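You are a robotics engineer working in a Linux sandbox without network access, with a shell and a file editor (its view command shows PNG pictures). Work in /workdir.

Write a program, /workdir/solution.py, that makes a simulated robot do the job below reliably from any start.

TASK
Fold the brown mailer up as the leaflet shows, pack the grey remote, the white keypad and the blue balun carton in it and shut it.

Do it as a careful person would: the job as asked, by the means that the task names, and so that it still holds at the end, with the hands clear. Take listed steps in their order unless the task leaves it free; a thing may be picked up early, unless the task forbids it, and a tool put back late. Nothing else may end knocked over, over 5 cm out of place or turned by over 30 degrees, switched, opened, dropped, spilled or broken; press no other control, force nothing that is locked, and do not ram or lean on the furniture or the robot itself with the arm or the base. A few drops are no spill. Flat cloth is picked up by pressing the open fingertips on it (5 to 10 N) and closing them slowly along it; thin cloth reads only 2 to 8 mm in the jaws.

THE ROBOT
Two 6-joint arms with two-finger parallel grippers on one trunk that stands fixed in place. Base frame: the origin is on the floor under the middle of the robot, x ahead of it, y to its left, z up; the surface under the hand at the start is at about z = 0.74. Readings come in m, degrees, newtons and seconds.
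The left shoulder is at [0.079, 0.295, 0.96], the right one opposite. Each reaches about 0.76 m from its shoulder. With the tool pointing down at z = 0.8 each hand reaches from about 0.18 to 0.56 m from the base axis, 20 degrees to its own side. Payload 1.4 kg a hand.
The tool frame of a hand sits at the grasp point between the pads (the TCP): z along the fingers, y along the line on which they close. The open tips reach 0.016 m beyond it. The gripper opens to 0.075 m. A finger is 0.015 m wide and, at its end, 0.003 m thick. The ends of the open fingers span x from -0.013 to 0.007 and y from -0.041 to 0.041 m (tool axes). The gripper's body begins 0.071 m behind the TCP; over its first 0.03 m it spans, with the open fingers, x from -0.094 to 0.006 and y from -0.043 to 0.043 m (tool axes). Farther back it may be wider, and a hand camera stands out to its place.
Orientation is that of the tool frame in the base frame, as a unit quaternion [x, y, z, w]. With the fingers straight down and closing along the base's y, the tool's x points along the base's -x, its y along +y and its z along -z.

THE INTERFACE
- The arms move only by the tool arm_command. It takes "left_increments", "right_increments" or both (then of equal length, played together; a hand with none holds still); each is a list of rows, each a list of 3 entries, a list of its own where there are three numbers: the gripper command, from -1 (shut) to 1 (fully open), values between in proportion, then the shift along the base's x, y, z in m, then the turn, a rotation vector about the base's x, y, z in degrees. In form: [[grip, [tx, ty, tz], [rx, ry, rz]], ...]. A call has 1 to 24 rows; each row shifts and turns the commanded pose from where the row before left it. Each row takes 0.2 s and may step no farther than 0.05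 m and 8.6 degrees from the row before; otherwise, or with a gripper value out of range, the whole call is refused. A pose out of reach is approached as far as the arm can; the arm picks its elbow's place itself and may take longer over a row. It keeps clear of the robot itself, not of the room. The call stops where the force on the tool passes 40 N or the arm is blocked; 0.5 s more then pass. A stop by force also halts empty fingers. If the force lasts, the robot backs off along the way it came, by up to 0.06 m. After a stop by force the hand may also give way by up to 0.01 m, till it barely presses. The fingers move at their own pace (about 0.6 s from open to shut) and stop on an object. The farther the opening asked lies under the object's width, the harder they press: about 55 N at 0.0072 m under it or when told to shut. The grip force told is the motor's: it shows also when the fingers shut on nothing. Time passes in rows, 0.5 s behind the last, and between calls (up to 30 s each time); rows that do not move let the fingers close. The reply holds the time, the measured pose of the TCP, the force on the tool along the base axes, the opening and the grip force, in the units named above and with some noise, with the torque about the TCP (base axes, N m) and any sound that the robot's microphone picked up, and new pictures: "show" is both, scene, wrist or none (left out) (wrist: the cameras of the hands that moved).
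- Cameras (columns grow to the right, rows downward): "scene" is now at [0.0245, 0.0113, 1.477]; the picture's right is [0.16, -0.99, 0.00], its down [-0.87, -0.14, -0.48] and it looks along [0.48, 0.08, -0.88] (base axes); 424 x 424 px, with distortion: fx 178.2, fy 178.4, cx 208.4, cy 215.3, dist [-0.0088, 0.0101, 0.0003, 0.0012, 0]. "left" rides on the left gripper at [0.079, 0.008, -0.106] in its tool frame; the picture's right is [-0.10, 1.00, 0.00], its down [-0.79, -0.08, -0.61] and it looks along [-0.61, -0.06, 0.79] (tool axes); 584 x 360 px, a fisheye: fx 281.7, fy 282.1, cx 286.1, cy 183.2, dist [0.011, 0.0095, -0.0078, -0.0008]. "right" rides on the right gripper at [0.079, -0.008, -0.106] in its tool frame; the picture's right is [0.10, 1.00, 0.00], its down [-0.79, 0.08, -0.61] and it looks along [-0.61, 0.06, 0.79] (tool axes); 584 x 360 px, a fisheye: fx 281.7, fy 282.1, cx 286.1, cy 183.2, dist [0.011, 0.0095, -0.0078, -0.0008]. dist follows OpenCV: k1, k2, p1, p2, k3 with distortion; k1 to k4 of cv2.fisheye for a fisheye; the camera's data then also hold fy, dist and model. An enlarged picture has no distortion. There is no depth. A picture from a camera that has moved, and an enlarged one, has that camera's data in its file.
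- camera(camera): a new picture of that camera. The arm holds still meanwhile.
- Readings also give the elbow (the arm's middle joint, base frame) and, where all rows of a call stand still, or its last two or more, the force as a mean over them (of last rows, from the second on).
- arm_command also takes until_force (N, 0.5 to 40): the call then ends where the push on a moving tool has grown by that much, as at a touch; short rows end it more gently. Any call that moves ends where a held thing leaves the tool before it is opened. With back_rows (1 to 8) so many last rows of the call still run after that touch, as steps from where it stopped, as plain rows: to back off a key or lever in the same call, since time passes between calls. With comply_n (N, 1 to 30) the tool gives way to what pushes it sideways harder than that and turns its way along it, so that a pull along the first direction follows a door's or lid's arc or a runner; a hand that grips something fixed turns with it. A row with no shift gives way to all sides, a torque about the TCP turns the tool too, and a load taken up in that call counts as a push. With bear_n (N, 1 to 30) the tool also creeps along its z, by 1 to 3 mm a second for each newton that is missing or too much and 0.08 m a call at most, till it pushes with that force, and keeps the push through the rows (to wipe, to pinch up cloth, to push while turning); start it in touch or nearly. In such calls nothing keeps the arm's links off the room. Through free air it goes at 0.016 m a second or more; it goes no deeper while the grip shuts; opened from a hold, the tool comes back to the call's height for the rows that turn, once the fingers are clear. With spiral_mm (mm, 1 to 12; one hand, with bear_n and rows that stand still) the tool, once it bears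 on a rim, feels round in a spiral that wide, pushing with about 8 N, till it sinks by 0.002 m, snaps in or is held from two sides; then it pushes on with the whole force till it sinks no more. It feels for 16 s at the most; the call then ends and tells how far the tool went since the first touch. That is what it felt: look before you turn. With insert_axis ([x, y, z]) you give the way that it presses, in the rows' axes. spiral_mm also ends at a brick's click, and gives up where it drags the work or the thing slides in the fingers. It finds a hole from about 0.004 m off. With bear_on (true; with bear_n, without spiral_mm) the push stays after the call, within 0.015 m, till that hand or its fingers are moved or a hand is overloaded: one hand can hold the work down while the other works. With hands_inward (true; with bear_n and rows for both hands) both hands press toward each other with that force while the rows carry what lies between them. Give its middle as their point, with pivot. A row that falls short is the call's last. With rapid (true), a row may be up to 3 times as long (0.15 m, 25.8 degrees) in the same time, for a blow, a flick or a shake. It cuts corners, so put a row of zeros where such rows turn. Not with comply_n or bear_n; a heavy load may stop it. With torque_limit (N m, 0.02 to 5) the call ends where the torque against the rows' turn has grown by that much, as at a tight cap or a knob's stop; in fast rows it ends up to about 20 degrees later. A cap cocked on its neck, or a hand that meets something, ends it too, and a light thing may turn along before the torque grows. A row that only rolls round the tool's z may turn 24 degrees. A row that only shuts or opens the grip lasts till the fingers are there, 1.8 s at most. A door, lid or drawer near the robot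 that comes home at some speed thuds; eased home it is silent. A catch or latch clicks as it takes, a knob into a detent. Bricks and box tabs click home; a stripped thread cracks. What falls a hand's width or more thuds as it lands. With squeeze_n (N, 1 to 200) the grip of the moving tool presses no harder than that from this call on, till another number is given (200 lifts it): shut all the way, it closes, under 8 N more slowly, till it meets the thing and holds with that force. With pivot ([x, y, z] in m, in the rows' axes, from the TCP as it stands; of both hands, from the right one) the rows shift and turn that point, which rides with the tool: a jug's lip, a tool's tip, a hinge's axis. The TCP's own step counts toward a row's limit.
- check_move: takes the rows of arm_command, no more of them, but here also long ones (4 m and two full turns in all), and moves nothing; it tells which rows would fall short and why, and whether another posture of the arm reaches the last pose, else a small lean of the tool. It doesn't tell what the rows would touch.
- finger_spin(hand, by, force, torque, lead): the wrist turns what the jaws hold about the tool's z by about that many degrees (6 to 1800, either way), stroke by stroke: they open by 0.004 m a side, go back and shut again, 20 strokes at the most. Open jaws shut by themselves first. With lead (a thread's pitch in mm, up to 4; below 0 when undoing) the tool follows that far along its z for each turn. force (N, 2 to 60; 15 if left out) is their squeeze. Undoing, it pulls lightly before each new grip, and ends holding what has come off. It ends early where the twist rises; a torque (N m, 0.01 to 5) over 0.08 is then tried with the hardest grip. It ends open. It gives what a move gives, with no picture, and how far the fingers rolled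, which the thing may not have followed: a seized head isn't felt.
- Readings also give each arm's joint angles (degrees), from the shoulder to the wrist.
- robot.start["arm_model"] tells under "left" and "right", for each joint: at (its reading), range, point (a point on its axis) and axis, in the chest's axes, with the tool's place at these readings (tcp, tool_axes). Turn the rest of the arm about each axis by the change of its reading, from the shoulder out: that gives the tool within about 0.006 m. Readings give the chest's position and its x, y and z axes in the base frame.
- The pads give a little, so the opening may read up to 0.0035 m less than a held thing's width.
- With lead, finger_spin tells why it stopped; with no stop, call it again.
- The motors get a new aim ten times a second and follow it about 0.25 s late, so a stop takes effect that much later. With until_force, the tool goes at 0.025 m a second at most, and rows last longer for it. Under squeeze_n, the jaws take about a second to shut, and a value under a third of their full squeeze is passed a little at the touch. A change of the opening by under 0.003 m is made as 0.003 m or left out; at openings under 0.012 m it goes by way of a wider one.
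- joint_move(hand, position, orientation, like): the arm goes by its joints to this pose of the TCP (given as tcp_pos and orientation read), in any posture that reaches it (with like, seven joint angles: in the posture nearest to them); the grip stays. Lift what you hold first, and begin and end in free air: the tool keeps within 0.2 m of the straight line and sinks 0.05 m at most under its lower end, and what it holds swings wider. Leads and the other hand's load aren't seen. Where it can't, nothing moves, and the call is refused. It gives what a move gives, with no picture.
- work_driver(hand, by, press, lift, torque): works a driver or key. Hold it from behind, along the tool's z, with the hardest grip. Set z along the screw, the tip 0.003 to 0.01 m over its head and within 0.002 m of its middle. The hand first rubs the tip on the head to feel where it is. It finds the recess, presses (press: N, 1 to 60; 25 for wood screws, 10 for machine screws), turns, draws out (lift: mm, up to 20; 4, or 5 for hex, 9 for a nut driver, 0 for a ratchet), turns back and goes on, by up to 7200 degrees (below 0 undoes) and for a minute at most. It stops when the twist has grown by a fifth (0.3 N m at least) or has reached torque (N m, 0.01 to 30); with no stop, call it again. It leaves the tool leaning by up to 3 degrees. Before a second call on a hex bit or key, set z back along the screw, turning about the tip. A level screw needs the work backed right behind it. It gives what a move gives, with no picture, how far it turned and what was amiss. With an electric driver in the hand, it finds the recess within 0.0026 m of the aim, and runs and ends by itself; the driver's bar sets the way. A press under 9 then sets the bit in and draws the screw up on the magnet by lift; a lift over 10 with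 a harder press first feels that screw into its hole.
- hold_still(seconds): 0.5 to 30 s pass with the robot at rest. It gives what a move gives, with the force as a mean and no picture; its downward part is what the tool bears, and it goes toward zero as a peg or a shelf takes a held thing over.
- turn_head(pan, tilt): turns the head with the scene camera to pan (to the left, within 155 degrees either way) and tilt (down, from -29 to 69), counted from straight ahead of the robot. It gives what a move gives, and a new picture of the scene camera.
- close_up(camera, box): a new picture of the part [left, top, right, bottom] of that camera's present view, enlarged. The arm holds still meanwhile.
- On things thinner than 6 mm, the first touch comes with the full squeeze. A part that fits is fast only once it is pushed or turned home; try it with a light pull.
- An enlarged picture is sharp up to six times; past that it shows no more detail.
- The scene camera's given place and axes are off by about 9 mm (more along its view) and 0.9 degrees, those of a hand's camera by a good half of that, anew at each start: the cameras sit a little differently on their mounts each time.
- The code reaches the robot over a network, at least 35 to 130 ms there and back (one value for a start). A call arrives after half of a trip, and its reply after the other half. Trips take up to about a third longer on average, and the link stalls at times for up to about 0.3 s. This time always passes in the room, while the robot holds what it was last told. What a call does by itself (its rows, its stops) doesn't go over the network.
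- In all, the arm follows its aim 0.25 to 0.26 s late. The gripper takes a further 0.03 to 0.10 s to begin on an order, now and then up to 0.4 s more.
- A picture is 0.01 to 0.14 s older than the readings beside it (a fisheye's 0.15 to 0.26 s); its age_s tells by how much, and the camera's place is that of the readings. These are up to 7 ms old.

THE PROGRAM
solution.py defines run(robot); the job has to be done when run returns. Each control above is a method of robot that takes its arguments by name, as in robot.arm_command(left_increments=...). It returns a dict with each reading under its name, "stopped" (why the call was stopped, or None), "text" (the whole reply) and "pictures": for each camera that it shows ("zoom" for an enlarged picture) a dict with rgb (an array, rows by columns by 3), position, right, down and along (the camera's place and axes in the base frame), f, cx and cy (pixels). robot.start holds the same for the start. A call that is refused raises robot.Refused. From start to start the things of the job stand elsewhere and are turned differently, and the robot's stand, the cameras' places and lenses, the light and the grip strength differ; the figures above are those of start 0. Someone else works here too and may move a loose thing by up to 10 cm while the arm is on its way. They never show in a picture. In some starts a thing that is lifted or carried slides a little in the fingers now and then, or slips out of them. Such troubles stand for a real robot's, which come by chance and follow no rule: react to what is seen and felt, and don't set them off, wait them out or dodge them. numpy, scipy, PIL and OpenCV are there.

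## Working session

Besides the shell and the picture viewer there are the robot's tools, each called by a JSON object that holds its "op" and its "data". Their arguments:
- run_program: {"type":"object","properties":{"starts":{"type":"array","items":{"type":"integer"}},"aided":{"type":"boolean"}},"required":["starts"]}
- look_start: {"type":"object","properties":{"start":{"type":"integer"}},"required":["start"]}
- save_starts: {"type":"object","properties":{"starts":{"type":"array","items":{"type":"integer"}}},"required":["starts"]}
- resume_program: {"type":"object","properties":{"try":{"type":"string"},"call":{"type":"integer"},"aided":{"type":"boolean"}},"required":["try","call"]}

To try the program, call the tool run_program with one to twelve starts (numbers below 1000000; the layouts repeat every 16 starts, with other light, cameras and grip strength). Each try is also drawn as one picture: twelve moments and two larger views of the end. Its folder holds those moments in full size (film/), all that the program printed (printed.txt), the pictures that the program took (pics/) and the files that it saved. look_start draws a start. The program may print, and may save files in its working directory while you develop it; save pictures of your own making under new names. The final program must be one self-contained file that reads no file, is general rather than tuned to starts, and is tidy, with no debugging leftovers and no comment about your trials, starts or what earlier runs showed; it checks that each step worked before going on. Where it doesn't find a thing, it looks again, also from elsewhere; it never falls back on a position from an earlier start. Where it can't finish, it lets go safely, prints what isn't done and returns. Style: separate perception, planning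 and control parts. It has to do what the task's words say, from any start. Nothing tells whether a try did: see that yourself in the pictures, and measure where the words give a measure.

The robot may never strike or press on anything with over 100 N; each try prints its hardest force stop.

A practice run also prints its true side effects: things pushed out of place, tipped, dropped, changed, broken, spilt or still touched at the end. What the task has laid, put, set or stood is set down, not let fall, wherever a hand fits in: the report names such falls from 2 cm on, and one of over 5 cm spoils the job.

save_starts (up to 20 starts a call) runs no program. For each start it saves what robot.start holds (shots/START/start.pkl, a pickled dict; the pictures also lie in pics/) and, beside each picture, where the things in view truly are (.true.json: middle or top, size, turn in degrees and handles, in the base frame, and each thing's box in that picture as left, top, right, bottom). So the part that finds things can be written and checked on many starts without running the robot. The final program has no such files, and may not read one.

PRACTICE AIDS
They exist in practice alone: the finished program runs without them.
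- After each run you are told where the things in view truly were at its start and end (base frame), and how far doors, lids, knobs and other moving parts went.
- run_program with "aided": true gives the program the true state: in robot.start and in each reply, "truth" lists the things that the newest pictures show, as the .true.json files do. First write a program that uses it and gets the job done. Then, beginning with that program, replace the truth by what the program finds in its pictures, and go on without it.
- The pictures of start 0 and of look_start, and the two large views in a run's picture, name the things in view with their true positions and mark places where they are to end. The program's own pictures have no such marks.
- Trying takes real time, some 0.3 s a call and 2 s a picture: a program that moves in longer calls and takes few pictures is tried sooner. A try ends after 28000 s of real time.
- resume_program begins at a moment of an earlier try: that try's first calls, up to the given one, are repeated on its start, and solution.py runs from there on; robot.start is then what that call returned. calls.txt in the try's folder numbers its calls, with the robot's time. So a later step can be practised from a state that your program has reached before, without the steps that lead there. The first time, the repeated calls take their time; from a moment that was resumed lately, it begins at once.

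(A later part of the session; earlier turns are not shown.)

```bash
cd /workdir; cat src/f_hands.py
```

```text
class Hands:
    """The single moves of the job. Each goes by what the eyes last saw."""

    def __init__(self, arms, eyes):
        self.arms, self.eyes = arms, eyes
        self.holds = dict.fromkeys(SIDES)
        self.load = None

    def poses(self, side):
        return Poses(side, self.eyes.place, self.eyes.folds)

    def room(self, side, gap=OPEN):
        other = arm_balls(-side, self.arms.tool(-side), self.arms.gap(-side))
        return Room(side, gap, self.eyes.obstacles(), other)

    def go(self, side, opening, pose, settle=True):
        """Takes a free hand round whatever is in its way to a pose."""
        self.arms.move(side, opening, *self.room(side, opening).route(self.arms.aim[side], pose))
        if settle:
            self.arms.settle(side)

    def rest(self, side):
        if norm(self.arms.aim[side].p - rest_pose(side).p) > 30:
            self.release(side)
            self.go(side, self.arms.opening[side], rest_pose(side), settle=False)

    def stand_aside(self):
        self.arms.move_both({s: [aside_pose(s)] for s in SIDES})

    def release(self, side):
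        """Ends a hold on the mailer."""
        hold, self.holds[side] = self.holds[side], None
        if hold == 'lid':
            self.arms.follow(side, 40)
            self.arms.shift(side, -105 * self.arms.aim[side].R[:, 2], speed=100)
        elif hold == 'front wall':
            self.arms.follow(side, 36)
            self.arms.shift(side, 75 * UP, speed=100)
        elif hold:
            self.arms.shift(side, (HOLDS[hold][1] + 5) * UP, speed=FAST)
            self.arms.take_stock(side)

    def withdraw(self):
        """After a setback: puts down what is held and takes both hands off the work."""
        def free(side):
            if self.load and self.load[0] == side:
                self.put_down(self.load[2])
            elif not self.holds[side] and self.room(side, self.arms.gap(side)).clearance(self.arms.tool(side)) < 20:
                self.arms.shift(side, -50 * self.arms.aim[side].R[:, 2] + 15 * UP)
            self.rest(side)

        for side in sorted(SIDES, key=lambda s: bool(self.holds[s])):
            for _ in range(3):
                try:
                    free(side)
                    break
                except Setback:
                    self.load = None

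    # The flat blank

    def look_round(self):
        """Both hands look at the blank from several sides. Gives the sightings."""
        sightings = []
        for side in SIDES:
            for pose in viewpoints(self.room(side), self.eyes.mounts[side], self.eyes.place((0, 50, 0)), 6):
                self.go(side, OPEN, pose, settle=False)
                view = self.eyes.hand_view(side)
                sightings.append((side, self.arms.read_tool(side), view))
            self.go(side, OPEN, aside_pose(side), settle=False)
        return sightings

    def slide(self, paths, force):
        """Presses shut fingers on something flat and draws it along."""
        arms, pressing = self.arms, {}
        for side, path in paths.items():
            self.go(side, 0, path[0].shifted(45 * UP), settle=False)
            arms.move(side, path[0].shifted(18 * UP))
            height = arms.touch(side, 18)
            if height is None:
                raise Setback('the fingers met nothing to press on')
            path = [pose.shifted(arms.tool(side).p - path[0].p) for pose in path]
            pull = 0.4 * unit(path[-1].p - path[0].p)
            pressing[side] = [leaning(side, path[0], -force * UP)] + [leaning(side, pose, force * (pull - UP)) for pose in path]
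        arms.move_both({s: path[:1] for s, path in pressing.items()}, CREEP)
        arms.move_both({s: path[1:] for s, path in pressing.items()}, 150)
        arms.move_both({s: [path[-1].shifted(45 * UP)] for s, path in paths.items()}, 100)
        for side in paths:
            arms.take_stock(side)
        arms.move_both({s: [rest_pose(s)] for s in paths})

    # The items

    def search(self, item):
        """Looks for an item with the hands' cameras."""
        for side in SIDES:
            found = False
            for pose in lookouts(side):
                if not found and self.room(side).clearance(pose) > SAFE:
                    self.go(side, OPEN, pose, settle=False)
                    found = self.eyes.item_in_sight(side, item)
            self.rest(side)
            if found:
                return

    def _come_over(self, side, item, pitches):
        """Brings the open hand over an item. Gives the item's place and the grip for it."""
        place = self.eyes.items.get(item)
        grip = place and best_grip(self.room(side), place, pitches)
        if grip is None:
            raise Setback(f'the {item} is not where the hand can take it')
        self.go(side, OPEN, (place @ grip).shifted(85 * UP), settle=False)
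        return place, grip

    def _come_round(self, side, item, pitches):
        """Lowers the open fingers on either side of an item, and looks on the way in case it is moved meanwhile."""
        arms, eyes = self.arms, self.eyes
        for chances_left in (3, 2, 1, 0):
            place, _ = self._come_over(side, item, pitches)
            if not eyes.item_below(side, item):
                self.rest(side)
                eyes.find_items([item])
            if chances_left and item in eyes.items and norm(eyes.items[item].p - place.p) > 25:
                continue
            place, grip = self._come_over(side, item, pitches)
            arms.move(side, (place @ grip).shifted(22 * UP))
            arms.settle(side)
            arms.touch(side, 22)
            height = arms.tool(side).p[2] - (place @ grip).p[2]
            arms.follow(side, (place @ grip).shifted((height + 3.5) * UP))
            moved = chances_left and eyes.item_below(side, item) and norm(eyes.items[item].p - place.p) > 14
            if height < 6 and not moved:
                return place, grip
            arms.shift(side, 50 * UP, speed=FAST)
        raise Setback(f'a finger came down on something beside the {item}')

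    def take(self, side, item, pitches=(0,)):
        """Grips an item across its width and lifts it a little."""
        arms = self.arms
        place, grip = self._come_round(side, item, pitches)
        arms.follow(side, 0, squeeze_n=25)
        if not -6 < arms.gap(side) - ITEMS[item][1] < 3:
            arms.follow(side, OPEN, squeeze_n=200)
            raise Setback(f'the jaws did not shut across the {item}')
        del self.eyes.items[item]
        self.load = (side, item, place, grip)
        self.carry((place @ grip).shifted(32 * UP), speed=100)

    def carry(self, *path, speed=150, **options):
        side, item = self.load[:2]
        try:
            ended = self.arms.move(side, *path, speed=speed, holding=True, **options)
            if self.arms.gap(side) < ITEMS[item][1] - 8:
                raise Setback(f'the {item} has slipped out of the fingers')
            return ended
        except Setback:
            if self.arms.gap(side) < ITEMS[item][1] - 8:
                self.load = None
                self.arms.follow(side, 30, squeeze_n=200)
            raise

    def put_down(self, place):
        side, item, _, grip = self.load
        self.carry(*level_path(side, self.arms.aim[side], (place @ grip).shifted(32 * UP)))
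        self.carry((place @ grip).shifted(10 * UP), speed=SLOW)
        self.arms.touch(side, 10, 7, holding=True)
        self.load = None
        self.arms.follow(side, min(OPEN, ITEMS[item][1] + 18), squeeze_n=200)
        self.arms.shift(side, 60 * UP, speed=FAST)
        self.eyes.items[item] = place

    def put_in(self, level):
        """Lays the held item on the pile in the mailer."""
        side, item = self.load[:2]
        arms, poses = self.arms, self.poses(side)
        beside, height = poses.packing(62, 300, -20), 27 + level * ITEM_HEIGHT
        self.carry(Pose(arms.aim[side].R, beside.p), beside, poses.packing(112, 195, -15), poses.packing(112, 0, -15))
        arms.settle(side)
        self.carry(poses.packing(100), speed=SLOW)
        self.carry(poses.packing(height), speed=CREEP, until_force=10)
        way_out = [poses.packing(80), poses.packing(108, 0, -15), poses.packing(112, 195, -15), poses.packing(112, 300, -30)]
        if arms.tool(side).p[2] - poses.packing(height).p[2] > 8:
            self.carry(*way_out[1:])
            raise Setback(f'something is in the way of the {item}')
        self.load = None
        arms.follow(side, arms.gap(side) + 8, squeeze_n=200)
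        arms.move(side, *way_out, speed=150)

    # Holding the mailer

    def press(self, side, hold):
        """Presses the card to the table with the shut fingers and leaves them pressing."""
        if self.holds[side] == hold:
            return
        self.release(side)
        arms, poses = self.arms, self.poses(side)
        spot, over, R, force = HOLDS[hold]
        self.go(side, 0, poses.at(vec(*spot, over), R), settle=False)
        arms.move(side, poses.at(vec(*spot, 25), R))
        arms.settle(side, 3, tries=1)
        self.holds[side] = hold
        if arms.touch(side, 25) is None:
            raise Setback('the fingers met nothing to press on')
        touched = poses.where(arms.tool(side))
        arms.follow(side, *(poses.at(touched, R, force=-share * force * UP) for share in (0.5, 1)), speed=30)
        arms.follow(side, arms.aim[side], arms.aim[side], bear_n=(3 - force) * R[2, 2], bear_on=True)

    def _pinch(self, side, hold):
        self.holds[side] = hold
        self.arms.follow(side, 0)
        if not 0.7 < self.arms.gap(side) < 4.5:
            raise Setback(f'the jaws did not shut on the {hold} alone')

    def pinch_wall(self, side):
        poses, angle = self.poses(side), self.eyes.folds['front']
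        self.go(side, 44, poses.front_wall(angle, 70))
        self.arms.follow(side, poses.front_wall(angle))
        self._pinch(side, 'front wall')
        self.arms.follow(side, poses.front_wall())

    def shift_mailer(self, side, place):
        """Slides the mailer by its pinched front wall."""
        goal = Poses(side, place, self.eyes.folds)
        self.arms.follow(side, goal.front_wall(rise=3), goal.front_wall(), speed=70)
        self.eyes.place = place

    def pinch_lid(self, side):
        poses = self.poses(side)
        self.go(side, *poses.lid_edge(70, 36, 20, 40, 73, out=105))
        self.arms.follow(side, poses.lid_edge(70, 36, 20, 40, 73)[1])
        self._pinch(side, 'lid')

    # Folding. Card springs back, so each crease is bent well past its angle and kept there for a while.

    def peel(self, tilt, force):
        """With the back panel held, pushes a finger against the front edge and lifts it by friction alone.
        That leaves a slight fold in the back crease, so that fingers fit under either end."""
        arms, poses = self.arms, self.poses(1)
        self.go(1, OPEN, poses.peel(vec(45, -134, 50), tilt))
        arms.move(1, poses.peel(vec(45, -134, 14), tilt))
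        arms.touch(1, 14)
        down = poses.where(arms.tool(1), OPEN / 2)
        arms.follow(1, poses.peel(down, tilt, -4 * UP), poses.peel(down + (0, 18, 0), tilt, (0, 3, -4)), speed=CREEP)
        edge = np.minimum(poses.where(arms.tool(1), OPEN / 2), (np.inf, np.inf, down[2]))
        path, crease = [poses.peel(edge, tilt, (0, force, -4))] * 2, edge + (0, 179.5, 0)
        for angle in (2, 5, 10, 16, 24, 32, 44):
            outward = spoke(90 - angle)
            path.append(poses.peel(crease + 179.5 * outward, tilt, UP - force * outward))
        arms.follow(1, *path)
        lifted = (poses.where(arms.tool(1), OPEN / 2) - crease) @ outward > 169.5
        if lifted:
            arms.wait(4)
        arms.shift(1, poses.place.R @ (0, -50, 20), speed=FAST)
        return lifted

    def reach_under_front(self):
        """Slips a finger under the front, and with it makes sure of the slight fold in the back crease."""
        poses = self.poses(1)
        gap, under = poses.front(0, 32, rise=14, x=62)
        before = under.shifted(poses.place.R @ (9.8, -36.7, 0))
        self.go(1, gap, before.shifted(50 * UP))
        self.arms.move(1, before)
        self.arms.follow(1, under, *(poses.under_floor(angle, 2) for angle in (15, 30, 45)))
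        self.arms.wait(7)
        self.arms.follow(1, *(poses.under_floor(angle) for angle in (30, 15)), under)
        self.arms.touch(1, 14)

    def reach_round_front(self, angle):
        poses = self.poses(1)
        self.go(1, *poses.front(angle, 90, rise=20))
        self.arms.follow(1, poses.front(angle, 85)[1], poses.front(angle)[1])

    def fold_front(self, start):
        poses, path = self.poses(1), []
        for angle, radius in ((10, 33), (25, 38), (45, 44), (70, 47), (90, 47), (110, 47), (130, 47), (145, 47)):
            path += poses.front(angle, radius, 5) if angle > start else ()
        self.arms.follow(1, *path, speed=45)
        self.arms.wait(10)
        way_out = [poses.front(angle) for angle in (120, 95, 70)] + [poses.front(67, 85), poses.front(67, 85, rise=50)]
        self.arms.follow(1, *(pose for _, pose in way_out), speed=100)

    def raise_back(self):
        poses, start = self.poses(-1), max(16, self.eyes.folds['back'])
        self.go(-1, 60, poses.under_lid(start, x=165, lower=18).shifted(60 * UP))
        self.arms.follow(-1, poses.under_lid(start, x=165, lower=18), speed=100)
        self.arms.follow(-1, poses.under_lid(start, x=110, lower=18), poses.under_lid(start, 1))
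        self.arms.follow(-1, *(poses.under_lid(angle, 2.5) for angle in (30, 45, 60, 75, 92) if angle > start), speed=70)
        self.arms.wait(8)
        self.arms.follow(-1, *(poses.under_lid(angle) for angle in (75, 60, 45)), poses.under_lid(45, x=180), speed=100)

    def fold_back(self):
        poses, start = self.poses(-1), self.eyes.folds['back'] - 3
        self.go(-1, 0, poses.behind_lid(start, x=190, off=10))
        self.arms.follow(-1, poses.behind_lid(start, off=10), speed=100)
        steps = ((60, 2.5), (75, 2.5), (90, 3), (105, 3), (120, 3.5), (135, 4), (148, 4))
        self.arms.follow(-1, *(poses.behind_lid(angle, force) for angle, force in steps if angle > start), speed=70)
        self.arms.wait(10)
        self.arms.follow(-1, *(poses.behind_lid(angle) for angle in (125, 105, 85, 75)), poses.behind_lid(75, x=190), speed=100)

    def straighten_back(self, side):
        poses, start = self.poses(side), min(70, self.eyes.folds['back'])
        self.go(side, 0, poses.behind_wing(start, x=200, off=20))
        self.arms.follow(side, poses.behind_wing(start, off=20), speed=100)
        self.arms.follow(side, poses.behind_wing(80, 1), poses.behind_wing(97, 1))
        self.arms.wait(5)
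        self.arms.follow(side, poses.behind_wing(72, off=15), poses.behind_wing(72, x=200, off=15), speed=100)

    def fold_ear(self, side, wall):
        arms, poses = self.arms, self.poses(side)
        if wall == 'back':
            self.go(side, 0, poses.ear(wall, -15, radius=85))
        else:
            self.go(side, 0, poses.ear(wall, -10, off=12).shifted(70 * UP))
        arms.follow(side, poses.ear(wall, -10, off=12), speed=120)
        arms.follow(side, *(poses.ear(wall, angle, 2.5) for angle in (*range(15, 121, 15), 133, 148)), speed=70)
        arms.wait(10)
        clear = poses.ear(wall, 60, radius=80)
        arms.follow(side, *(poses.ear(wall, angle) for angle in (120, 95, 75, 60)), clear, clear.shifted(60 * UP), speed=100)

    def raise_side(self, side):
        """The holding hand tips the mailer, so that a finger fits under the side flap and can lift it."""
        arms, poses, held = self.arms, self.poses(side), self.arms.aim[-side]
        self.go(side, 0, poses.flap(270, 70), settle=False)
        arms.follow(-side, self.poses(-side).tipped(7) @ poses.place.inverse() @ held)
        arms.move(side, poses.flap(262, 16))
        arms.settle(side)
        arms.follow(side, poses.flap(255, 12), poses.flap(190, 12))
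        arms.move_both({-side: [held], side: [poses.flap(160, 11)]}, SLOW)
        arms.follow(side, *(poses.outer_wall(angle) for angle in (15, 30, 45, 60, 77, 92)))
        arms.wait(5)
        arms.follow(side, poses.outer_wall(70, 0), poses.outer_wall(50, 0), poses.flap(200, 45, 45), poses.flap(270, 35, 45), speed=100)

    def roll_side(self, side):
        """Rolls the side flap over the ears and pushes its tabs into the floor. True where they were heard to click."""
        arms, poses, clicks = self.arms, self.poses(side), self.arms.clicks
        self.go(side, *poses.roll(235, 80, 45, 69, 20))
        for step in ROLL_PATH:
            arms.follow(side, *poses.roll(*step, force=(-2, 0, 0) if step[0] < 60 else None), speed=50)
        for push in (18, 24, 28):
            arms.follow(side, 0)
            arms.wait(1)
            arms.follow(side, *poses.roll(90, 22, 0, 16, 44, (5, 0, 0)))
            for z, down in ((16, 0), (13, 5), (13, 12), (13, push)):
                arms.follow(side, poses.roll(90, z, 0, 16, 46, (5, 0, -down))[1], speed=15)
            arms.wait(2)
            if arms.clicks > clicks:
                break
            arms.follow(side, *poses.roll(89, 21, 0, 12, 40))
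        arms.follow(side, *poses.roll(85, 30, 0, 24, 46))
        arms.shift(side, -75 * arms.aim[side].R[:, 2])
        return arms.clicks > clicks

    def fold_tuck(self, side):
        """The stiff crease bends the wrist aside, so the finger's lag sets how hard it leans into the next step."""
        arms, poses, held = self.arms, self.poses(side), self.arms.aim[-side]
        self.go(side, *poses.lid_edge(25, 157, -27, 56, 60, out=90))
        arms.follow(side, poses.lid_edge(25, 157, -27, 56, 50)[1], poses.lid_edge(25, 157, -8, 56, 50)[1])
        angle, force = -5.0, 8.0
        for _ in range(16):
            goal = min(angle + 18, 122)
            gap, pose = poses.tuck(goal, force)
            brace = leaning(-side, held, -poses.lid.R[:, 2] * force * max(cos(goal), 0), held.inverse()(pose(FINGERTIP)))
            arms.move_both({side: [gap, pose], -side: [brace]}, SLOW)
            _, along, inward = poses.where(arms.tool(side), gap / 2, poses.lid)
            angle = atan2(inward, along - 123.4 - LID_LENGTH)
            force = np.clip(force + 0.2 * (goal - angle), 3, 16)
            if angle > 117:
                break
        arms.wait(5)
        way_out = [poses.lid_edge(25, 112, 48, 56, 50), poses.lid_edge(25, 140, 48, 56, 50), poses.lid_edge(25, 140, 48, 56, 60, out=90)]
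        arms.move_both({side: [pose for _, pose in way_out], -side: [held]}, SLOW)

    def fold_wing(self, side):
        arms, poses, held = self.arms, self.poses(side), self.arms.aim[-side]
        self.go(side, 0, poses.wing(-15, radius=90))
        arms.follow(side, poses.wing(-10, off=12), speed=120)
        arms.follow(side, *(poses.wing(angle, 3.5) for angle in range(15, 121, 15)), speed=80)
        arms.move_both({side: [poses.wing(angle, force) for angle, force in ((135, 4), (150, 5), (165, 6), (175, 6))],
                        -side: [leaning(-side, held, -3 * poses.place.R[:, 1])]}, SLOW)
        arms.wait(4)
        arms.move_both({side: [poses.wing(angle) for angle in (150, 120, 95, 75, 60)] + [poses.wing(60, radius=85)], -side: [held]}, 100)

    def break_lid(self, side):
        arms, poses = self.arms, self.poses(side)
        self.go(side, *poses.lid_corner(0, gap=38, rise=50, behind=-40, to_front=15))
        arms.follow(side, poses.lid_corner(0, gap=38, rise=35, behind=12, to_front=0)[1])
        arms.settle(side)
        arms.follow(side, poses.lid_corner(0, gap=38, rise=2, behind=12)[1], *poses.lid_corner(0, behind=1))
        arms.follow(side, *(poses.lid_corner(*step)[1] for step in ((3, 8, 2), (8, 12, 2), (16, 12), (24, 11), (32, 9), (40, 8), (50, 7))), speed=40)
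        arms.wait(6)
        arms.follow(side, *poses.lid_corner(35, gap=30), *poses.lid_corner(20, gap=40, rise=5), poses.lid_corner(20, gap=40, rise=35)[1])

    def shut(self, side):
        arms, lid, tuck = self.arms, self.poses(side), self.poses(-side)
        start, bent_to = self.eyes.folds['lid'], self.eyes.folds['tuck']
        self.go(side, 0, lid.on_lid(start, along=130, off=25))
        arms.follow(side, lid.on_lid(start, off=12))
        arms.follow(side, lid.on_lid(start + 5, 2, 3), lid.on_lid(45, 5, 4), speed=40)
        self.go(-side, 0, tuck.on_tuck(45, bent_to, off=40))
        for a, b, force in ((45, bent_to, 2), (45, bent_to / 2 + 59, 4), (45, 118, 7), (52, 118, 7), (58, 118, 7), (64, 118, 7)):
            arms.move_both({side: [lid.on_lid(a, 8, 2)], -side: [tuck.on_tuck(a, b, force)]}, 40)
        arms.follow(-side, tuck.on_tuck(64, 95), tuck.on_tuck(64, 95, off=40).shifted(20 * UP))
        arms.follow(side, *(lid.on_lid(*step) for step in ((72, 11), (80, 12), (86, 13), (90, 15), (90, 24))), speed=30)
        arms.wait(10)
        arms.shift(side, 70 * UP)
```

```bash
cd /workdir; cat src/g_job.py; cat src/e_control.py
```

```text
# ---------------------------------------------------------------------------
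# The job
# ---------------------------------------------------------------------------

class Unfinished(Exception):
    """A step failed again and again."""


PITCHES = (0, -15, 15, -30, 30)
HEAD_TURNS = ((0, 60), (12, 55), (-12, 55), (0, 64))


class Job:
    def __init__(self, robot):
        self.arms = Arms(robot)
        self.eyes = Eyes(robot, self.arms)
        self.hands = Hands(self.arms, self.eyes)
        self.calibrated, self.reserved = False, None
        self.latched, self.packed, self.inside = set(), [], None

    def steps(self):
        return [('find the mailer and the items', self.get_bearings),
                ('make room for the mailer', self.make_room),
                ('fold the front wall', self.fold_front),
                ('fold the back wall', self.fold_back),
                ('fold the ears', self.fold_ears),
                ('fold and lock the side walls', self.lock_sides),
                ('pack the items', self.pack),
                ("fold the lid's tuck and wings", self.fold_lid_flaps),
                ('shut the mailer', self.shut)]

    def insist(self, what, done, act, look, tries=4):
        """Acts and looks until something is done. After a setback the hands let go and the eyes start afresh."""
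        for attempt in range(tries):
            if done():
                return
            try:
                act(attempt)
                look()
            except Setback as setback:
                print(f'Setback, {what}: {setback}')
                self.hands.withdraw()
                try:
                    look()
                except Setback as setback:
                    print(f'Setback, {what}: {setback}')
        if not done():
            raise Unfinished(what)

    def insist_on_fold(self, name, least, act, loose, tries=4):
        what = f'the {name} folded' if isinstance(name, str) else f'the {HAND_NAME[name[1]]} {name[0]} folded'
        self.insist(what, lambda: self.eyes.folds[name] >= least, act,
                    lambda: self.eyes.look({name: least + 10}, {}, loose={name: (-10, 110), **loose}), tries)

    def search_missing(self):
        for item in ITEMS:
            if item not in self.eyes.items and item not in self.packed:
                self.hands.search(item)

    def survey(self):
        self.hands.stand_aside()
        self.eyes.find_blank()
        self.eyes.survey()
        self.reserved = work_area(self.eyes.plan, self.eyes.place)
        if self.calibrated:
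            self.search_missing()

    def get_bearings(self):
        eyes, hands = self.eyes, self.hands

        def calibrate(attempt):
            eyes.turn_head(*HEAD_TURNS[attempt])
            self.survey()
            self.arms.errors = eyes.calibrate(hands.look_round())
            for side in SIDES:
                self.arms.take_stock(side)
            self.calibrated = True

        self.insist('the arms calibrated', lambda: self.calibrated, calibrate, lambda: None)
        eyes.items.clear()

    def allowed_cells(self, item):
        plan = self.eyes.plan
        taken = plan.covered([place(item_corners(other)) for other, place in self.eyes.items.items() if other != item], 28)
        return (cv2.erode(self.eyes.free.astype(np.uint8), plan.disc(12)) > 0) & ~taken

    def nearer_first(self, item):
        return sorted(SIDES, key=lambda s: norm(self.eyes.items[item].p - shoulder(s)))

    def packing_side(self, item):
        sides = self.nearer_first(item) if item in self.eyes.items else []
        return next((s for s in sides if best_grip(self.hands.room(s), self.eyes.items[item])), None)

    def is_stowed(self, item):
        return item in self.eyes.items and not self.reserved[self.eyes.plan.cells(self.eyes.items[item](footprint(item, -6)))].any()

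    def stow(self, item):
        """Brings an item a step nearer to a place out of the mailer's way, if it can be one where a hand takes it from straight above.
        One that is too far off is drawn nearer first; one with no room on its side is laid on the flat blank for the other hand."""
        eyes, hands = self.eyes, self.hands
        if item not in eyes.items:
            raise Setback(f'the {item} is not to be seen')
        place, rooms = eyes.items[item], {s: hands.room(s) for s in SIDES}
        grips = {s: best_grip(rooms[s], place, PITCHES) for s in self.nearer_first(item)}
        takers = [s for s in grips if grips[s]]
        if not takers:
            side, top = next(iter(grips)), place.p + ITEM_HEIGHT * UP
            pull = unit((vec(400, -250 * side, 0) - top) * (1, 1, 0))
            return hands.slide({side: pressing_path(side, [top + t * pull for t in np.linspace(-8, 70, 13)])[0]}, 11)
        clear = free_places(item, eyes.plan, self.allowed_cells(item) & ~self.reserved, place.p[:2])
        options = [(clear, s, s, pitches) for pitches in ((0,), PITCHES) for s in takers]
        if eyes.folds['front'] < 20:
            options += [(free_places(item, eyes.plan, self.allowed_cells(item), vec(400, 0)), s, -s, (0,)) for s in takers]
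        for places, side, next_side, pitches in options:
            goal = stowing_place(places, rooms[side], grips[side], rooms[next_side], pitches)
            if goal:
                hands.take(side, item, PITCHES)
                held = hands.load[3]
                hands.put_down(goal if np.trace(held.R.T @ grips[side].R) > 1 else goal @ Pose(turn_z(180)))
                return hands.stand_aside()
        raise Setback(f'there is no place for the {item}')

    def stow_all(self):
        self.insist('the items found', lambda: len(self.eyes.items) == len(ITEMS), lambda _: self.survey(), lambda: None)
        for item in sorted(ITEMS, key=lambda item: norm(self.eyes.items[item].p - WALLS_PLACE.p), reverse=True):
            self.insist(f'the {item} out of the way', lambda: self.is_stowed(item), lambda _: self.stow(item), self.survey, tries=8)

    def make_room(self):
        eyes, hands = self.eyes, self.hands

        def drag(_):
            hands.slide(drag_paths(eyes.place, *drag_stroke(eyes.place), eyes.front_edge()), 20)

        self.stow_all()
        self.insist('the blank in the middle', lambda: blank_is_placed(eyes.place), drag, eyes.find_blank, tries=16)
        self.survey()
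        self.stow_all()

    def fold_front(self):
        eyes, hands = self.eyes, self.hands

        def act(attempt):
            start = eyes.folds['front']
            if start > 25:
                hands.press(-1, 'floor, clear of the front')
                hands.reach_round_front(start)
            else:
                hands.press(-1, 'back panel')
                if eyes.folds['back'] < 8:
                    eyes.look()
                    if not any(hands.peel(tilt, force) for tilt, force in ((4, 13), (7, 13), (2, 15))):
                        raise Setback('the front edge slipped off the finger')
                hands.reach_under_front()
                hands.press(-1, 'floor, clear of the front')
                eyes.look({'back': 14, 'front': 5}, loose={'back': (0, 30)})
            hands.fold_front(start)
            hands.rest(1)

        self.insist_on_fold('front', 60, act, {'back': (0, 30)}, tries=5)
        hands.rest(-1)

    def fold_back(self):
        eyes, hands = self.eyes, self.hands

        def square_up():
            if not back_in_reach(eyes.place):
                self.hold_wall(-1, BACK_PLACE)
                hands.rest(-1)
                eyes.look(loose={'front': (50, 100)})

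        def lift(_):
            square_up()
            hands.press(1, 'floor, clear of the lid')
            eyes.look()
            hands.raise_back()
            hands.rest(-1)

        def bend(_):
            square_up()
            hands.press(1, 'side flap')
            eyes.look()
            hands.fold_back()
            hands.rest(-1)

        self.insist_on_fold('back', 38, lift, {})
        self.insist_on_fold('back', 74, bend, {'front': (40, 100)})
        hands.rest(1)

    def hold_wall(self, side, place=None):
        """Has a hand pinch the front wall, and the mailer stand at place."""
        eyes, hands = self.eyes, self.hands
        if hands.holds[side] != 'front wall':
            if hands.holds[-side]:
                hands.rest(-side)
                eyes.look(loose={'front': (50, 100)})
            hands.release(side)
            hands.pinch_wall(side)
            eyes.folds['front'] = 89.0
            if place:
                hands.shift_mailer(side, place)
            eyes.look()

    def fold_ears(self):
        for side in SIDES:
            for wall in ('back', 'front'):
                def act(_):
                    self.hold_wall(-side, SIDES_PLACE)
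                    self.hands.fold_ear(side, wall)
                    self.hands.rest(side)

                self.insist_on_fold((wall + ' ear', side), 72, act, {'back': (55, 100)})

    def lock_sides(self):
        eyes, hands = self.eyes, self.hands
        for side in (-1, 1):
            outer, top, inner = ((name, side) for name in ('outer', 'top', 'inner'))
            locked = {outer: 90.0, top: 88.0, inner: 92.0, 'front': 89.0, 'back': 89.0, ('front ear', side): 90.0, ('back ear', side): 90.0}

            def lift(_):
                self.hold_wall(-side, SIDES_PLACE)
                hands.raise_side(side)
                hands.rest(side)

            def roll(_):
                self.hold_wall(-side, SIDES_PLACE)
                if eyes.folds['back'] < 85:
                    hands.straighten_back(side)
                if hands.roll_side(side):
                    self.latched.add(side)
                hands.rest(side)

            def look():
                eyes.look(locked, {outer: 52.0, top: 37.0, inner: 70.0}, {outer: 50.0, top: 10.0, inner: 10.0}, loose={outer: (30, 95)})
                if eyes.folds[outer] < 78:
                    self.latched.discard(side)

            self.insist_on_fold(outer, 30, lift, {})
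            self.insist(f'the {HAND_NAME[side]} wall locked', lambda: side in self.latched, roll, look)
            eyes.settle_folds(locked)

    def pack(self):
        eyes, hands = self.eyes, self.hands

        def place_mailer(_):
            side = next((s for s in SIDES if hands.holds[s]), -1)
            self.hold_wall(side)
            hands.shift_mailer(side, goal)
            hands.rest(side)

        def look(item=None):
            hands.stand_aside()
            inside = eyes.look_inside()
            if item and inside[item] > self.inside[item] + 900:
                self.packed.append(item)
            self.inside = inside
            eyes.find_items([other for other in ITEMS if other not in self.packed])
            self.search_missing()

        def put_in(item):
            side = self.packing_side(item)
            if side is None:
                return self.stow(item)
            hands.take(side, item)
            hands.put_in(len(self.packed))
            hands.rest(side)

        goal = packing_place(eyes.front_edge())
        self.insist('the mailer in place for packing', lambda: not any(hands.holds.values()) and norm(eyes.place.p - goal.p) < 12, place_mailer, look)
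        self.reserved = packing_area(eyes.plan, eyes.place)
        for item in ITEMS:
            self.insist(f'the {item} packed', lambda: item in self.packed, lambda _: put_in(item), lambda: look(item), tries=7)

    def fold_lid_flaps(self):
        eyes, hands = self.eyes, self.hands

        def fold_tuck(_):
            hands.pinch_lid(-1)
            eyes.look()
            hands.fold_tuck(1)
            hands.rest(1)
            hands.rest(-1)

        self.insist_on_fold('tuck', 60, fold_tuck, {'lid': (-15, 30)})
        for side in (-1, 1):
            def fold_wing(_):
                self.hold_wall(-side)
                hands.fold_wing(side)
                hands.rest(side)

            self.insist_on_fold(('wing', side), 80, fold_wing, {'lid': (-15, 30)})
        hands.rest(-1)

    def shut(self):
        eyes, hands = self.eyes, self.hands

        def break_lid(_):
            eyes.look()
            hands.break_lid(1)
            hands.rest(1)

        def act(_):
            hands.shut(1)
            hands.rest(-1)
            hands.rest(1)

        self.insist_on_fold('lid', 20, break_lid, {})
        self.insist('shut', lambda: eyes.folds['lid'] > 85, act, eyes.look_at_lid)


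def run(robot):
    job = Job(robot)
    steps = job.steps()
    try:
        while steps:
            steps[0][1]()
            steps.pop(0)
        print('The mailer is folded, packed and shut.')
    except (Unfinished, Setback, robot.Refused) as trouble:
        job.hands.withdraw()
        print(f'Stopped at: {trouble}. Not done: ' + '; '.join(name for name, _ in steps) + '.')


# ---------------------------------------------------------------------------
# Control
# ---------------------------------------------------------------------------

ROW_TIME, ROWS_PER_CALL, ROW_TURN = 0.2, 24, 7.2
FAST, SLOW, CREEP = 200.0, 60.0, 25.0
FRICTION_LAG = vec(0.05, 0.22, 0.15, 0.57, 0.45, 0.47)
ARM_SAG = 2.0 * UP


class Arms:
    """Drives both arms to true poses: it allows for their calibration, their sag and their joints' friction."""

    def __init__(self, robot):
        self.robot = robot
        self.reading = robot.start
        self.errors = {s: ArmErrors(s) for s in SIDES}
        self.lead = {s: np.zeros(6) for s in SIDES}
        self.opening = {s: self.gap(s) if self.gap(s) > 4 else 0.0 for s in SIDES}
        self.aim, self.sent, self.clicks = {}, {}, 0
        for side in SIDES:
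            self.take_stock(side)

    def read_tool(self, side):
        name = HAND_NAME[side]
        return Pose(Rotation.from_quat(self.reading[name + '_orientation']).as_matrix(),
                    1000 * np.array(self.reading[name + '_tcp_pos']))

    def tool(self, side):
        return self.errors[side].true(self.read_tool(side))

    def gap(self, side):
        return 1000 * self.reading[HAND_NAME[side] + '_finger_gap']

    def force(self, side):
        return np.array(self.reading[HAND_NAME[side] + '_ft_force'])

    def wait(self, seconds):
        self._note(self.robot.hold_still(seconds=seconds))

    def _note(self, reading):
        self.reading = reading
        self.clicks += 'click' in reading.get('heard', '')

    def _command(self, side, read):
        return bent(side, read, lambda q: self.lead[side]).shifted(ARM_SAG)

    def take_stock(self, side):
        """Works out from a resting, free hand what it was last told."""
        self.aim[side], self.sent[side] = self.tool(side), self._command(side, self.read_tool(side))

    def _steps(self, side, path, speed):
        """Pose and opening for each row of a path of poses; a plain number in it sets the opening from there on."""
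        steps, at, opening = [], self.aim[side], self.opening[side]
        for item in path:
            if isinstance(item, Pose):
                steps, at = steps + [(pose, opening) for pose in between(side, at, item, speed * ROW_TIME, ROW_TURN)], item
            else:
                opening = float(item)
        return steps if isinstance(path[-1], Pose) else steps + [(at, opening)]

    def _row(self, side, pose, opening):
        shift = swing = np.zeros(3)
        if pose is not self.aim[side]:
            before, after = self.errors[side].read(self.aim[side]), self.errors[side].read(pose)
            travel = joints_for(side, after) - joints_for(side, before)
            self.lead[side] = np.clip(self.lead[side] + 3 * travel, -FRICTION_LAG, FRICTION_LAG)
            last, command = self.sent[side], self._command(side, after)
            shift, swing = command.p - last.p, turn_vector(command.R @ last.R.T)
            shift, swing = shift / max(1, norm(shift) / 49.5), swing / max(1, norm(swing) / 8.5)
            self.aim[side], self.sent[side] = pose, Pose(turn(swing) @ last.R, last.p + shift)
        self.opening[side] = opening
        return [min(1.0, 2 * opening / OPEN - 1), (shift / 1000).tolist(), swing.tolist()]

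    def move_both(self, paths, speed=FAST, holding=False, **options):
        """Plays a path for each hand. False where a touch that was asked for ended it; any other stop is a setback.
        Card that slides off a finger is no reason to stop, unless the hand is holding something."""
        steps = {s: self._steps(s, path, speed) for s, path in paths.items()}
        length, done = max(len(own) for own in steps.values()), 0
        steps = {s: own + own[-1:] * (length - len(own)) for s, own in steps.items()}
        while done < length:
            rows = {HAND_NAME[s] + '_increments': [self._row(s, *step) for step in own[done:done + ROWS_PER_CALL]]
                    for s, own in steps.items()}
            self._note(self.robot.arm_command(show='none', **rows, **options))
            stop = self.reading['stopped']
            for side in steps:
                if stop or any(key.startswith(HAND_NAME[side] + ' hand out of reach') for key in self.reading):
                    self.aim[side], self.sent[side] = self.tool(side), self.read_tool(side)
            if not stop:
                done += ROWS_PER_CALL
                continue
            slip = re.search(r'row (\d+).*left the tool', stop)
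            if 'until_force' in options and not slip:
                return False
            if holding or not slip:
                raise Setback(stop)
            done += max(1, min(int(slip.group(1)), length - done - 1))
        return True

    def move(self, side, *path, speed=FAST, **options):
        return self.move_both({side: path}, speed, **options)

    def follow(self, side, *path, speed=SLOW, **options):
        return self.move_both({side: path}, speed, **options)

    def shift(self, side, offset, **options):
        return self.follow(side, self.aim[side].shifted(offset), **options)

    def settle(self, side, tolerance=1.5, tries=2):
        """Corrects a free hand until it rests where it aims."""
        goal = self.aim[side]
        for _ in range(tries):
            self.wait(0.5)
            if norm(goal.p - self.tool(side).p) < tolerance:
                return
            self.take_stock(side)
            self.follow(side, goal)

    def touch(self, side, height, force=9, **options):
        """Lowers the hand onto what is expected so far below it. Gives the height that was left, or None where it met nothing.
        The joints' friction can pass for a touch, so an early one counts only when it comes again."""
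        level, goal = self.aim[side].p[2] - height, self.aim[side].shifted(-(height + 16) * UP)
        for _ in range(5):
            before = self.tool(side).p[2]
            if self.follow(side, goal, speed=CREEP, until_force=force, **options):
                return None
            if self.tool(side).p[2] < level + 5 or self.tool(side).p[2] > before - 1.5:
                break
        return self.tool(side).p[2] - level
```

```bash
cd /workdir; cat src/d1_routes.py src/d2_table_moves.py
```

```text
# ---------------------------------------------------------------------------
# Planning: ways through free air
# ---------------------------------------------------------------------------

DOWN = pointing(0, 0)
SAFE = 25.0


def rest_pose(side):
    return Pose(DOWN, (300, -330 * side, 930))


def aside_pose(side):
    return Pose(DOWN, (240, -480 * side, 960))


def lookouts(side):
    """Poses from which a hand's camera sees its half of the table, and round the mailer."""
    return [rest_pose(side), Pose(pointing(30 * side, 10), (440, -320 * side, 930))]


def mailer_points(place, folds):
    """Points all over the mailer."""
    points = []
    for frame, bounds, (_, _, _, outline) in zip(panel_frames(place, folds).values(), PANEL_BOUNDS, PANELS.values()):
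        grid = np.stack(np.meshgrid(*(np.linspace(a, b, 2 + int((b - a) / 12)) for a, b in zip(outline.min(0), outline.max(0)))), -1).reshape(-1, 2)
        grid = np.vstack([grid[(grid @ bounds[:, :2].T + bounds[:, 2]).max(1) < 0.1], outline])
        points.append(frame(np.column_stack([grid, np.full(len(grid), CARD / 2)])))
    return np.vstack(points)


def fence_points(plan, free):
    """Whatever stands behind the free part of the table may be tall: points of a fence along there."""
    columns = [j for j in range(0, free.shape[1], 4) if free[:, j].sum() * plan.cell > 200]
    feet = [plan.xy[np.flatnonzero(free[:, j])[-1], j] for j in columns]
    return np.array([(max(x, 620), y, z) for x, y in feet for z in np.arange(TABLE_Z, TABLE_Z + 300, 20)])


class Room:
    """What one arm has to keep clear of: the table, points of things on it, the other arm and the robot itself."""

    def __init__(self, side, gap, points, other_arm):
        self.side, self.gap, self.things, self.other_arm = side, gap, cKDTree(points), other_arm

    def clearance(self, tool):
        balls = arm_balls(self.side, tool, self.gap)
        middles, radii = balls[:, :3], balls[:, 3]
        nearest = np.minimum(self.things.query(middles)[0], middles[:, 2] - TABLE_Z)
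        apart = ball_gaps(balls, self.other_arm).min() - 10
        return min((nearest - radii).min(), apart, body_clearance(balls), 6 * joint_margin(self.side, tool))

    def route(self, start, goal):
        """Poses that lead from start to goal by the shortest way that is about as clear as its ends allow."""
        rest, outward = rest_pose(self.side), vec(-0.4, -self.side, 0.3)
        stops = [start, goal, rest]
        for end in (start, goal):
            stops += [end.shifted(70 * UP), end.shifted(-70 * end.R[:, 2]), end.shifted(90 * outward),
                      Pose(end.R, rest.p), Pose(end.R, vec(340, end.p[1], 900))]
        room = [min(SAFE, self.clearance(pose)) for pose in stops]
        ends = {0: room[0], 1: room[1]}

        def cost(i, j):
            a, b = stops[i], stops[j]
            length = norm(b.p - a.p) + 2 * norm(turn_vector(b.R @ a.R.T)) + 40
            if checked.get((i, j)) is None:
                return length
            return length + checked[i, j]

        def crowding(i, j):
            poses = between(self.side, stops[i], stops[j], 20, 10)
            total = 0.0
            for pose in poses:
                allowed = min([SAFE] + [c + 0.2 * norm(pose.p - stops[k].p) for k, c in ends.items()])
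                total += 5 * max(0.0, allowed - self.clearance(pose)) ** 2
            return total

        checked = {}
        while True:
            costs = np.array([[cost(i, j) if i != j else 0 for j in range(len(stops))] for i in range(len(stops))])
            came_from, way = dijkstra(costs, indices=0, return_predecessors=True)[1], [1]
            while way[0] != 0:
                way.insert(0, came_from[way[0]])
            fresh = [leg for leg in zip(way, way[1:]) if leg not in checked]
            if not fresh:
                return [stops[i] for i in way[1:]]
            checked.update({leg: crowding(*leg) for leg in fresh})


def viewpoints(room, mount, target, count):
    """Tool poses, as different in their joints as can be, from which a hand's camera looks at a target."""
    poses = []
    for azimuth in range(0, 360, 30):
        for tilt in (8, 22, 36, 50):
            for roll in range(0, 360, 30):
                R = pointing(azimuth, tilt, roll)
                sight = R @ mount.R[:, 2]
                tool = Pose(R, target - 330 * sight - R @ mount.p)
                if sight[2] < -0.7 and tool.p[2] > 830 and tool.p[0] < 520 and joint_margin(room.side, tool) > 12:
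                    poses += [tool] if room.clearance(tool) > 35 else []
    joints = np.array([joints_for(room.side, pose) for pose in poses]) * (2, 2, 2, 1.5, 1.5, 1)
    chosen = [np.linalg.norm(joints - joints.mean(0), axis=1).argmin()]
    while len(chosen) < count:
        chosen.append(np.linalg.norm(joints[:, None] - joints[chosen], axis=2).min(1).argmax())
    return [poses[i] for i in sorted(chosen, key=lambda i: joints[i, 5])]


# ---------------------------------------------------------------------------
# Planning: moving the blank and the items about the table
# ---------------------------------------------------------------------------

WALLS_PLACE = flat_pose(446, 15, -62)
BACK_PLACE = flat_pose(434, 10, -61)
SIDES_PLACE = flat_pose(400, -10, -90)
TURNING_POINT = vec(390, 30, TABLE_Z)
BLANK_MIDDLE = vec(0, 20, 0)
FINGERTIP = vec(0, 0, TIP)


def packing_place(front_edge):
    return flat_pose(np.clip(front_edge + 80, 385, 410), -10, -90)


def blank_is_placed(place):
    return norm(WALLS_PLACE.p - place.p) < 14 and abs(wrap(WALLS_PLACE.yaw - place.yaw)) < 5


def drag_stroke(place):
    """Shift and turn for the blank's next stroke. Wide turns are made in the middle of the table, where there is room."""
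    swing, middle = wrap(WALLS_PLACE.yaw - place.yaw), place(BLANK_MIDDLE)
    shift = (TURNING_POINT if abs(swing) > 35 else WALLS_PLACE(BLANK_MIDDLE)) - middle
    if abs(swing) > 35 and norm(shift) > 70:
        swing = 0.0
    share = 1 / max(1, np.hypot(norm(shift) / 85, swing / 33))
    return share * shift * (1, 1, 0), share * swing


def dragged(place, shift, swing):
    middle = place(BLANK_MIDDLE)
    return Pose(turn_z(swing), middle + shift) @ place.shifted(-middle)


def on_card(points):
    """Whether all these points of the mailer's frame lie well on the flat blank."""
    round_them = (points[:, None, :2] + 14 * np.array([(1, 0), (-1, 0), (0, 1), (0, -1)])).reshape(-1, 2)
    return np.any([(round_them @ bounds[:, :2].T + bounds[:, 2]).max(1) < 3 for bounds in PANEL_BOUNDS], 0).all()


def pressing_path(side, points):
    """Poses that take the shut fingertips through points, as upright as the arm allows, and how much room that leaves."""
    heading = atan2(*(points[-1] - shoulder(side))[1::-1])
    options = []
    for tilt in (0, 12, 24, 36, 48, -12):
        R = pointing(heading, tilt)
        poses = [Pose(R, point - R @ FINGERTIP) for point in points]
        room = min(min(2 * joint_margin(side, pose), body_clearance(arm_balls(side, pose))) for pose in poses[::6])
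        options.append((poses, min(room, 25) - 0.2 * abs(tilt)))
    return max(options, key=lambda option: option[1])


def drag_paths(place, shift, swing, front_edge):
    """Each hand's path for a stroke. The fingers grip the card little better than the table does, so they press on
    panels that move much as a whole, and far apart."""
    stages = [dragged(place, share * shift, share * swing) for share in np.linspace(0, 1, 13)]
    options = {side: [] for side in SIDES}
    for _, _, _, outline in PANELS.values():
        corners = np.column_stack([outline, np.full(len(outline), CARD)])
        points = np.array([stage((corners.min(0) + corners.max(0)) / 2) for stage in stages])
        if np.ptp(outline, axis=0).min() > 30 and points[:, 0].min() > front_edge + 30:
            rubbing = np.linalg.norm(stages[-1](corners) - place(corners), axis=1).mean()
            for side in SIDES:
                path, room = pressing_path(side, points)
                options[side].append((path, room, norm(points[-1] - points[0]), rubbing, arm_balls(side, path[0]), arm_balls(side, path[-1])))

    def merit(pair):
        paths, room, travel, rubbing, starts, ends = zip(*pair)
        apart = min(ball_gaps(*starts).min(), ball_gaps(*ends).min())
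        span = norm(paths[0][0].p - paths[1][0].p)
        return min(*room, apart - 20) + 100 * sum(travel) / sum(rubbing) + 0.05 * min(span, 300)

    return {side: option[0] for side, option in zip(SIDES, max(product(*options.values()), key=merit))}


def patch(place, left, right, near, far):
    return place([(left, near, 0), (right, near, 0), (right, far, 0), (left, far, 0)])


def work_area(plan, place):
    """The cells of the table's plan that the mailer and the hands need, from the blank's present place on."""
    outlines = blank_outlines(place) + blank_outlines(WALLS_PLACE)
    while not blank_is_placed(place):
        place = dragged(place, *(part / 2 for part in drag_stroke(place)))
        outlines += blank_outlines(place)
    outlines += [patch(WALLS_PLACE, 45, 85, -150, -120), patch(WALLS_PLACE, -190, -140, 160, 190),
                 patch(SIDES_PLACE, -275, 275, -50, 50), patch(SIDES_PLACE, -150, 150, -100, 100)]
    return plan.covered(outlines, 26)


def packing_area(plan, place):
    """The cells of the table's plan that the folded mailer covers or hides."""
    return plan.covered([patch(place, -HALF_WIDTH, HALF_WIDTH, -HALF_DEPTH, 250)], 60)


def footprint(item, margin=0.0):
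    """Points of an item's outline and inside, in its own frame."""
    length, width = np.array(ITEMS[item]) / 2 + margin
    return np.array([(x, y, 0) for x in np.linspace(-length, length, 9) for y in np.linspace(-width, width, 5)])


def grips(pitches):
    """Tool poses in an item's frame that take it across its width, with the fingertips just over what it lies on."""
    for pitch in pitches:
        for flip in (0, 180):
            R = turn_z(flip) @ turn((0, pitch, 0)) @ DOWN
            yield Pose(R, 9.5 * UP - R @ (0, 0, TIP - 5)), pitch


def grip_room(room, tool):
    """How easily an arm comes down to a pose at an item; under 0 it cannot."""
    return min(room.clearance(tool.shifted(45 * UP)) - 4, 4 * joint_margin(room.side, tool), 2 * body_clearance(arm_balls(room.side, tool, OPEN)),
               4 * joint_margin(room.side, tool.shifted(90 * UP)), 20)


def best_grip(room, place, pitches=(0,), least=4):
    """The best grip on an item at place, or None."""
    score, grip = max(((grip_room(room, place @ grip) - 0.25 * abs(pitch), grip) for grip, pitch in grips(pitches)), key=lambda pair: pair[0])
    return grip if score > least else None


def level_path(side, start, goal):
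    """Poses that carry a level item from start to goal, turning it the way and at the time that suit the arm best."""
    swing, times = Pose(goal.R @ start.R.T).yaw, np.linspace(0, 1, 9)[1:-1]
    paths = [[Pose(turn_z(angle * t ** lag) @ start.R, start.p + t * (goal.p - start.p)) for t in times] + [goal]
             for angle in (swing, swing - 360 * np.sign(swing)) for lag in (1, 3, 0.4)]
    return max(paths, key=lambda path: min(12, *(joint_margin(side, pose) for pose in path)))


def free_places(item, plan, allowed, near):
    """Places for an item within the allowed cells: roomy ones near a point first."""
    space = cv2.distanceTransform(allowed.astype(np.uint8), cv2.DIST_L2, 5) * plan.cell
    middles, options = plan.xy[::4, ::4][allowed[::4, ::4]], []
    for yaw in range(0, 360, 20):
        clear = space[plan.cells(middles[:, None] + (footprint(item) @ turn_z(yaw).T)[:, :2])].min(1)
        scores = 6 * np.minimum(clear, 16) - np.linalg.norm(middles - near, axis=1)
        options += [(score, *middle, yaw) for score, middle in zip(scores[clear > 4], middles[clear > 4])]
    return [flat_pose(x, y, yaw) for _, x, y, yaw in sorted(options, reverse=True)]


def stowing_place(places, room, grip, next_room, next_pitches):
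    """The first of the places where one arm can put an item down and the next can take it again, or None."""
    def in_range(side, place):
        return 170 < norm((place.p - shoulder(side))[:2]) < 590

    for place in places:
        if in_range(room.side, place) and in_range(next_room.side, place) and joint_margin(room.side, place @ grip) > 6:
            if grip_room(room, place @ grip) > 14 and best_grip(next_room, place, next_pitches, 12):
                return place
    return None
```

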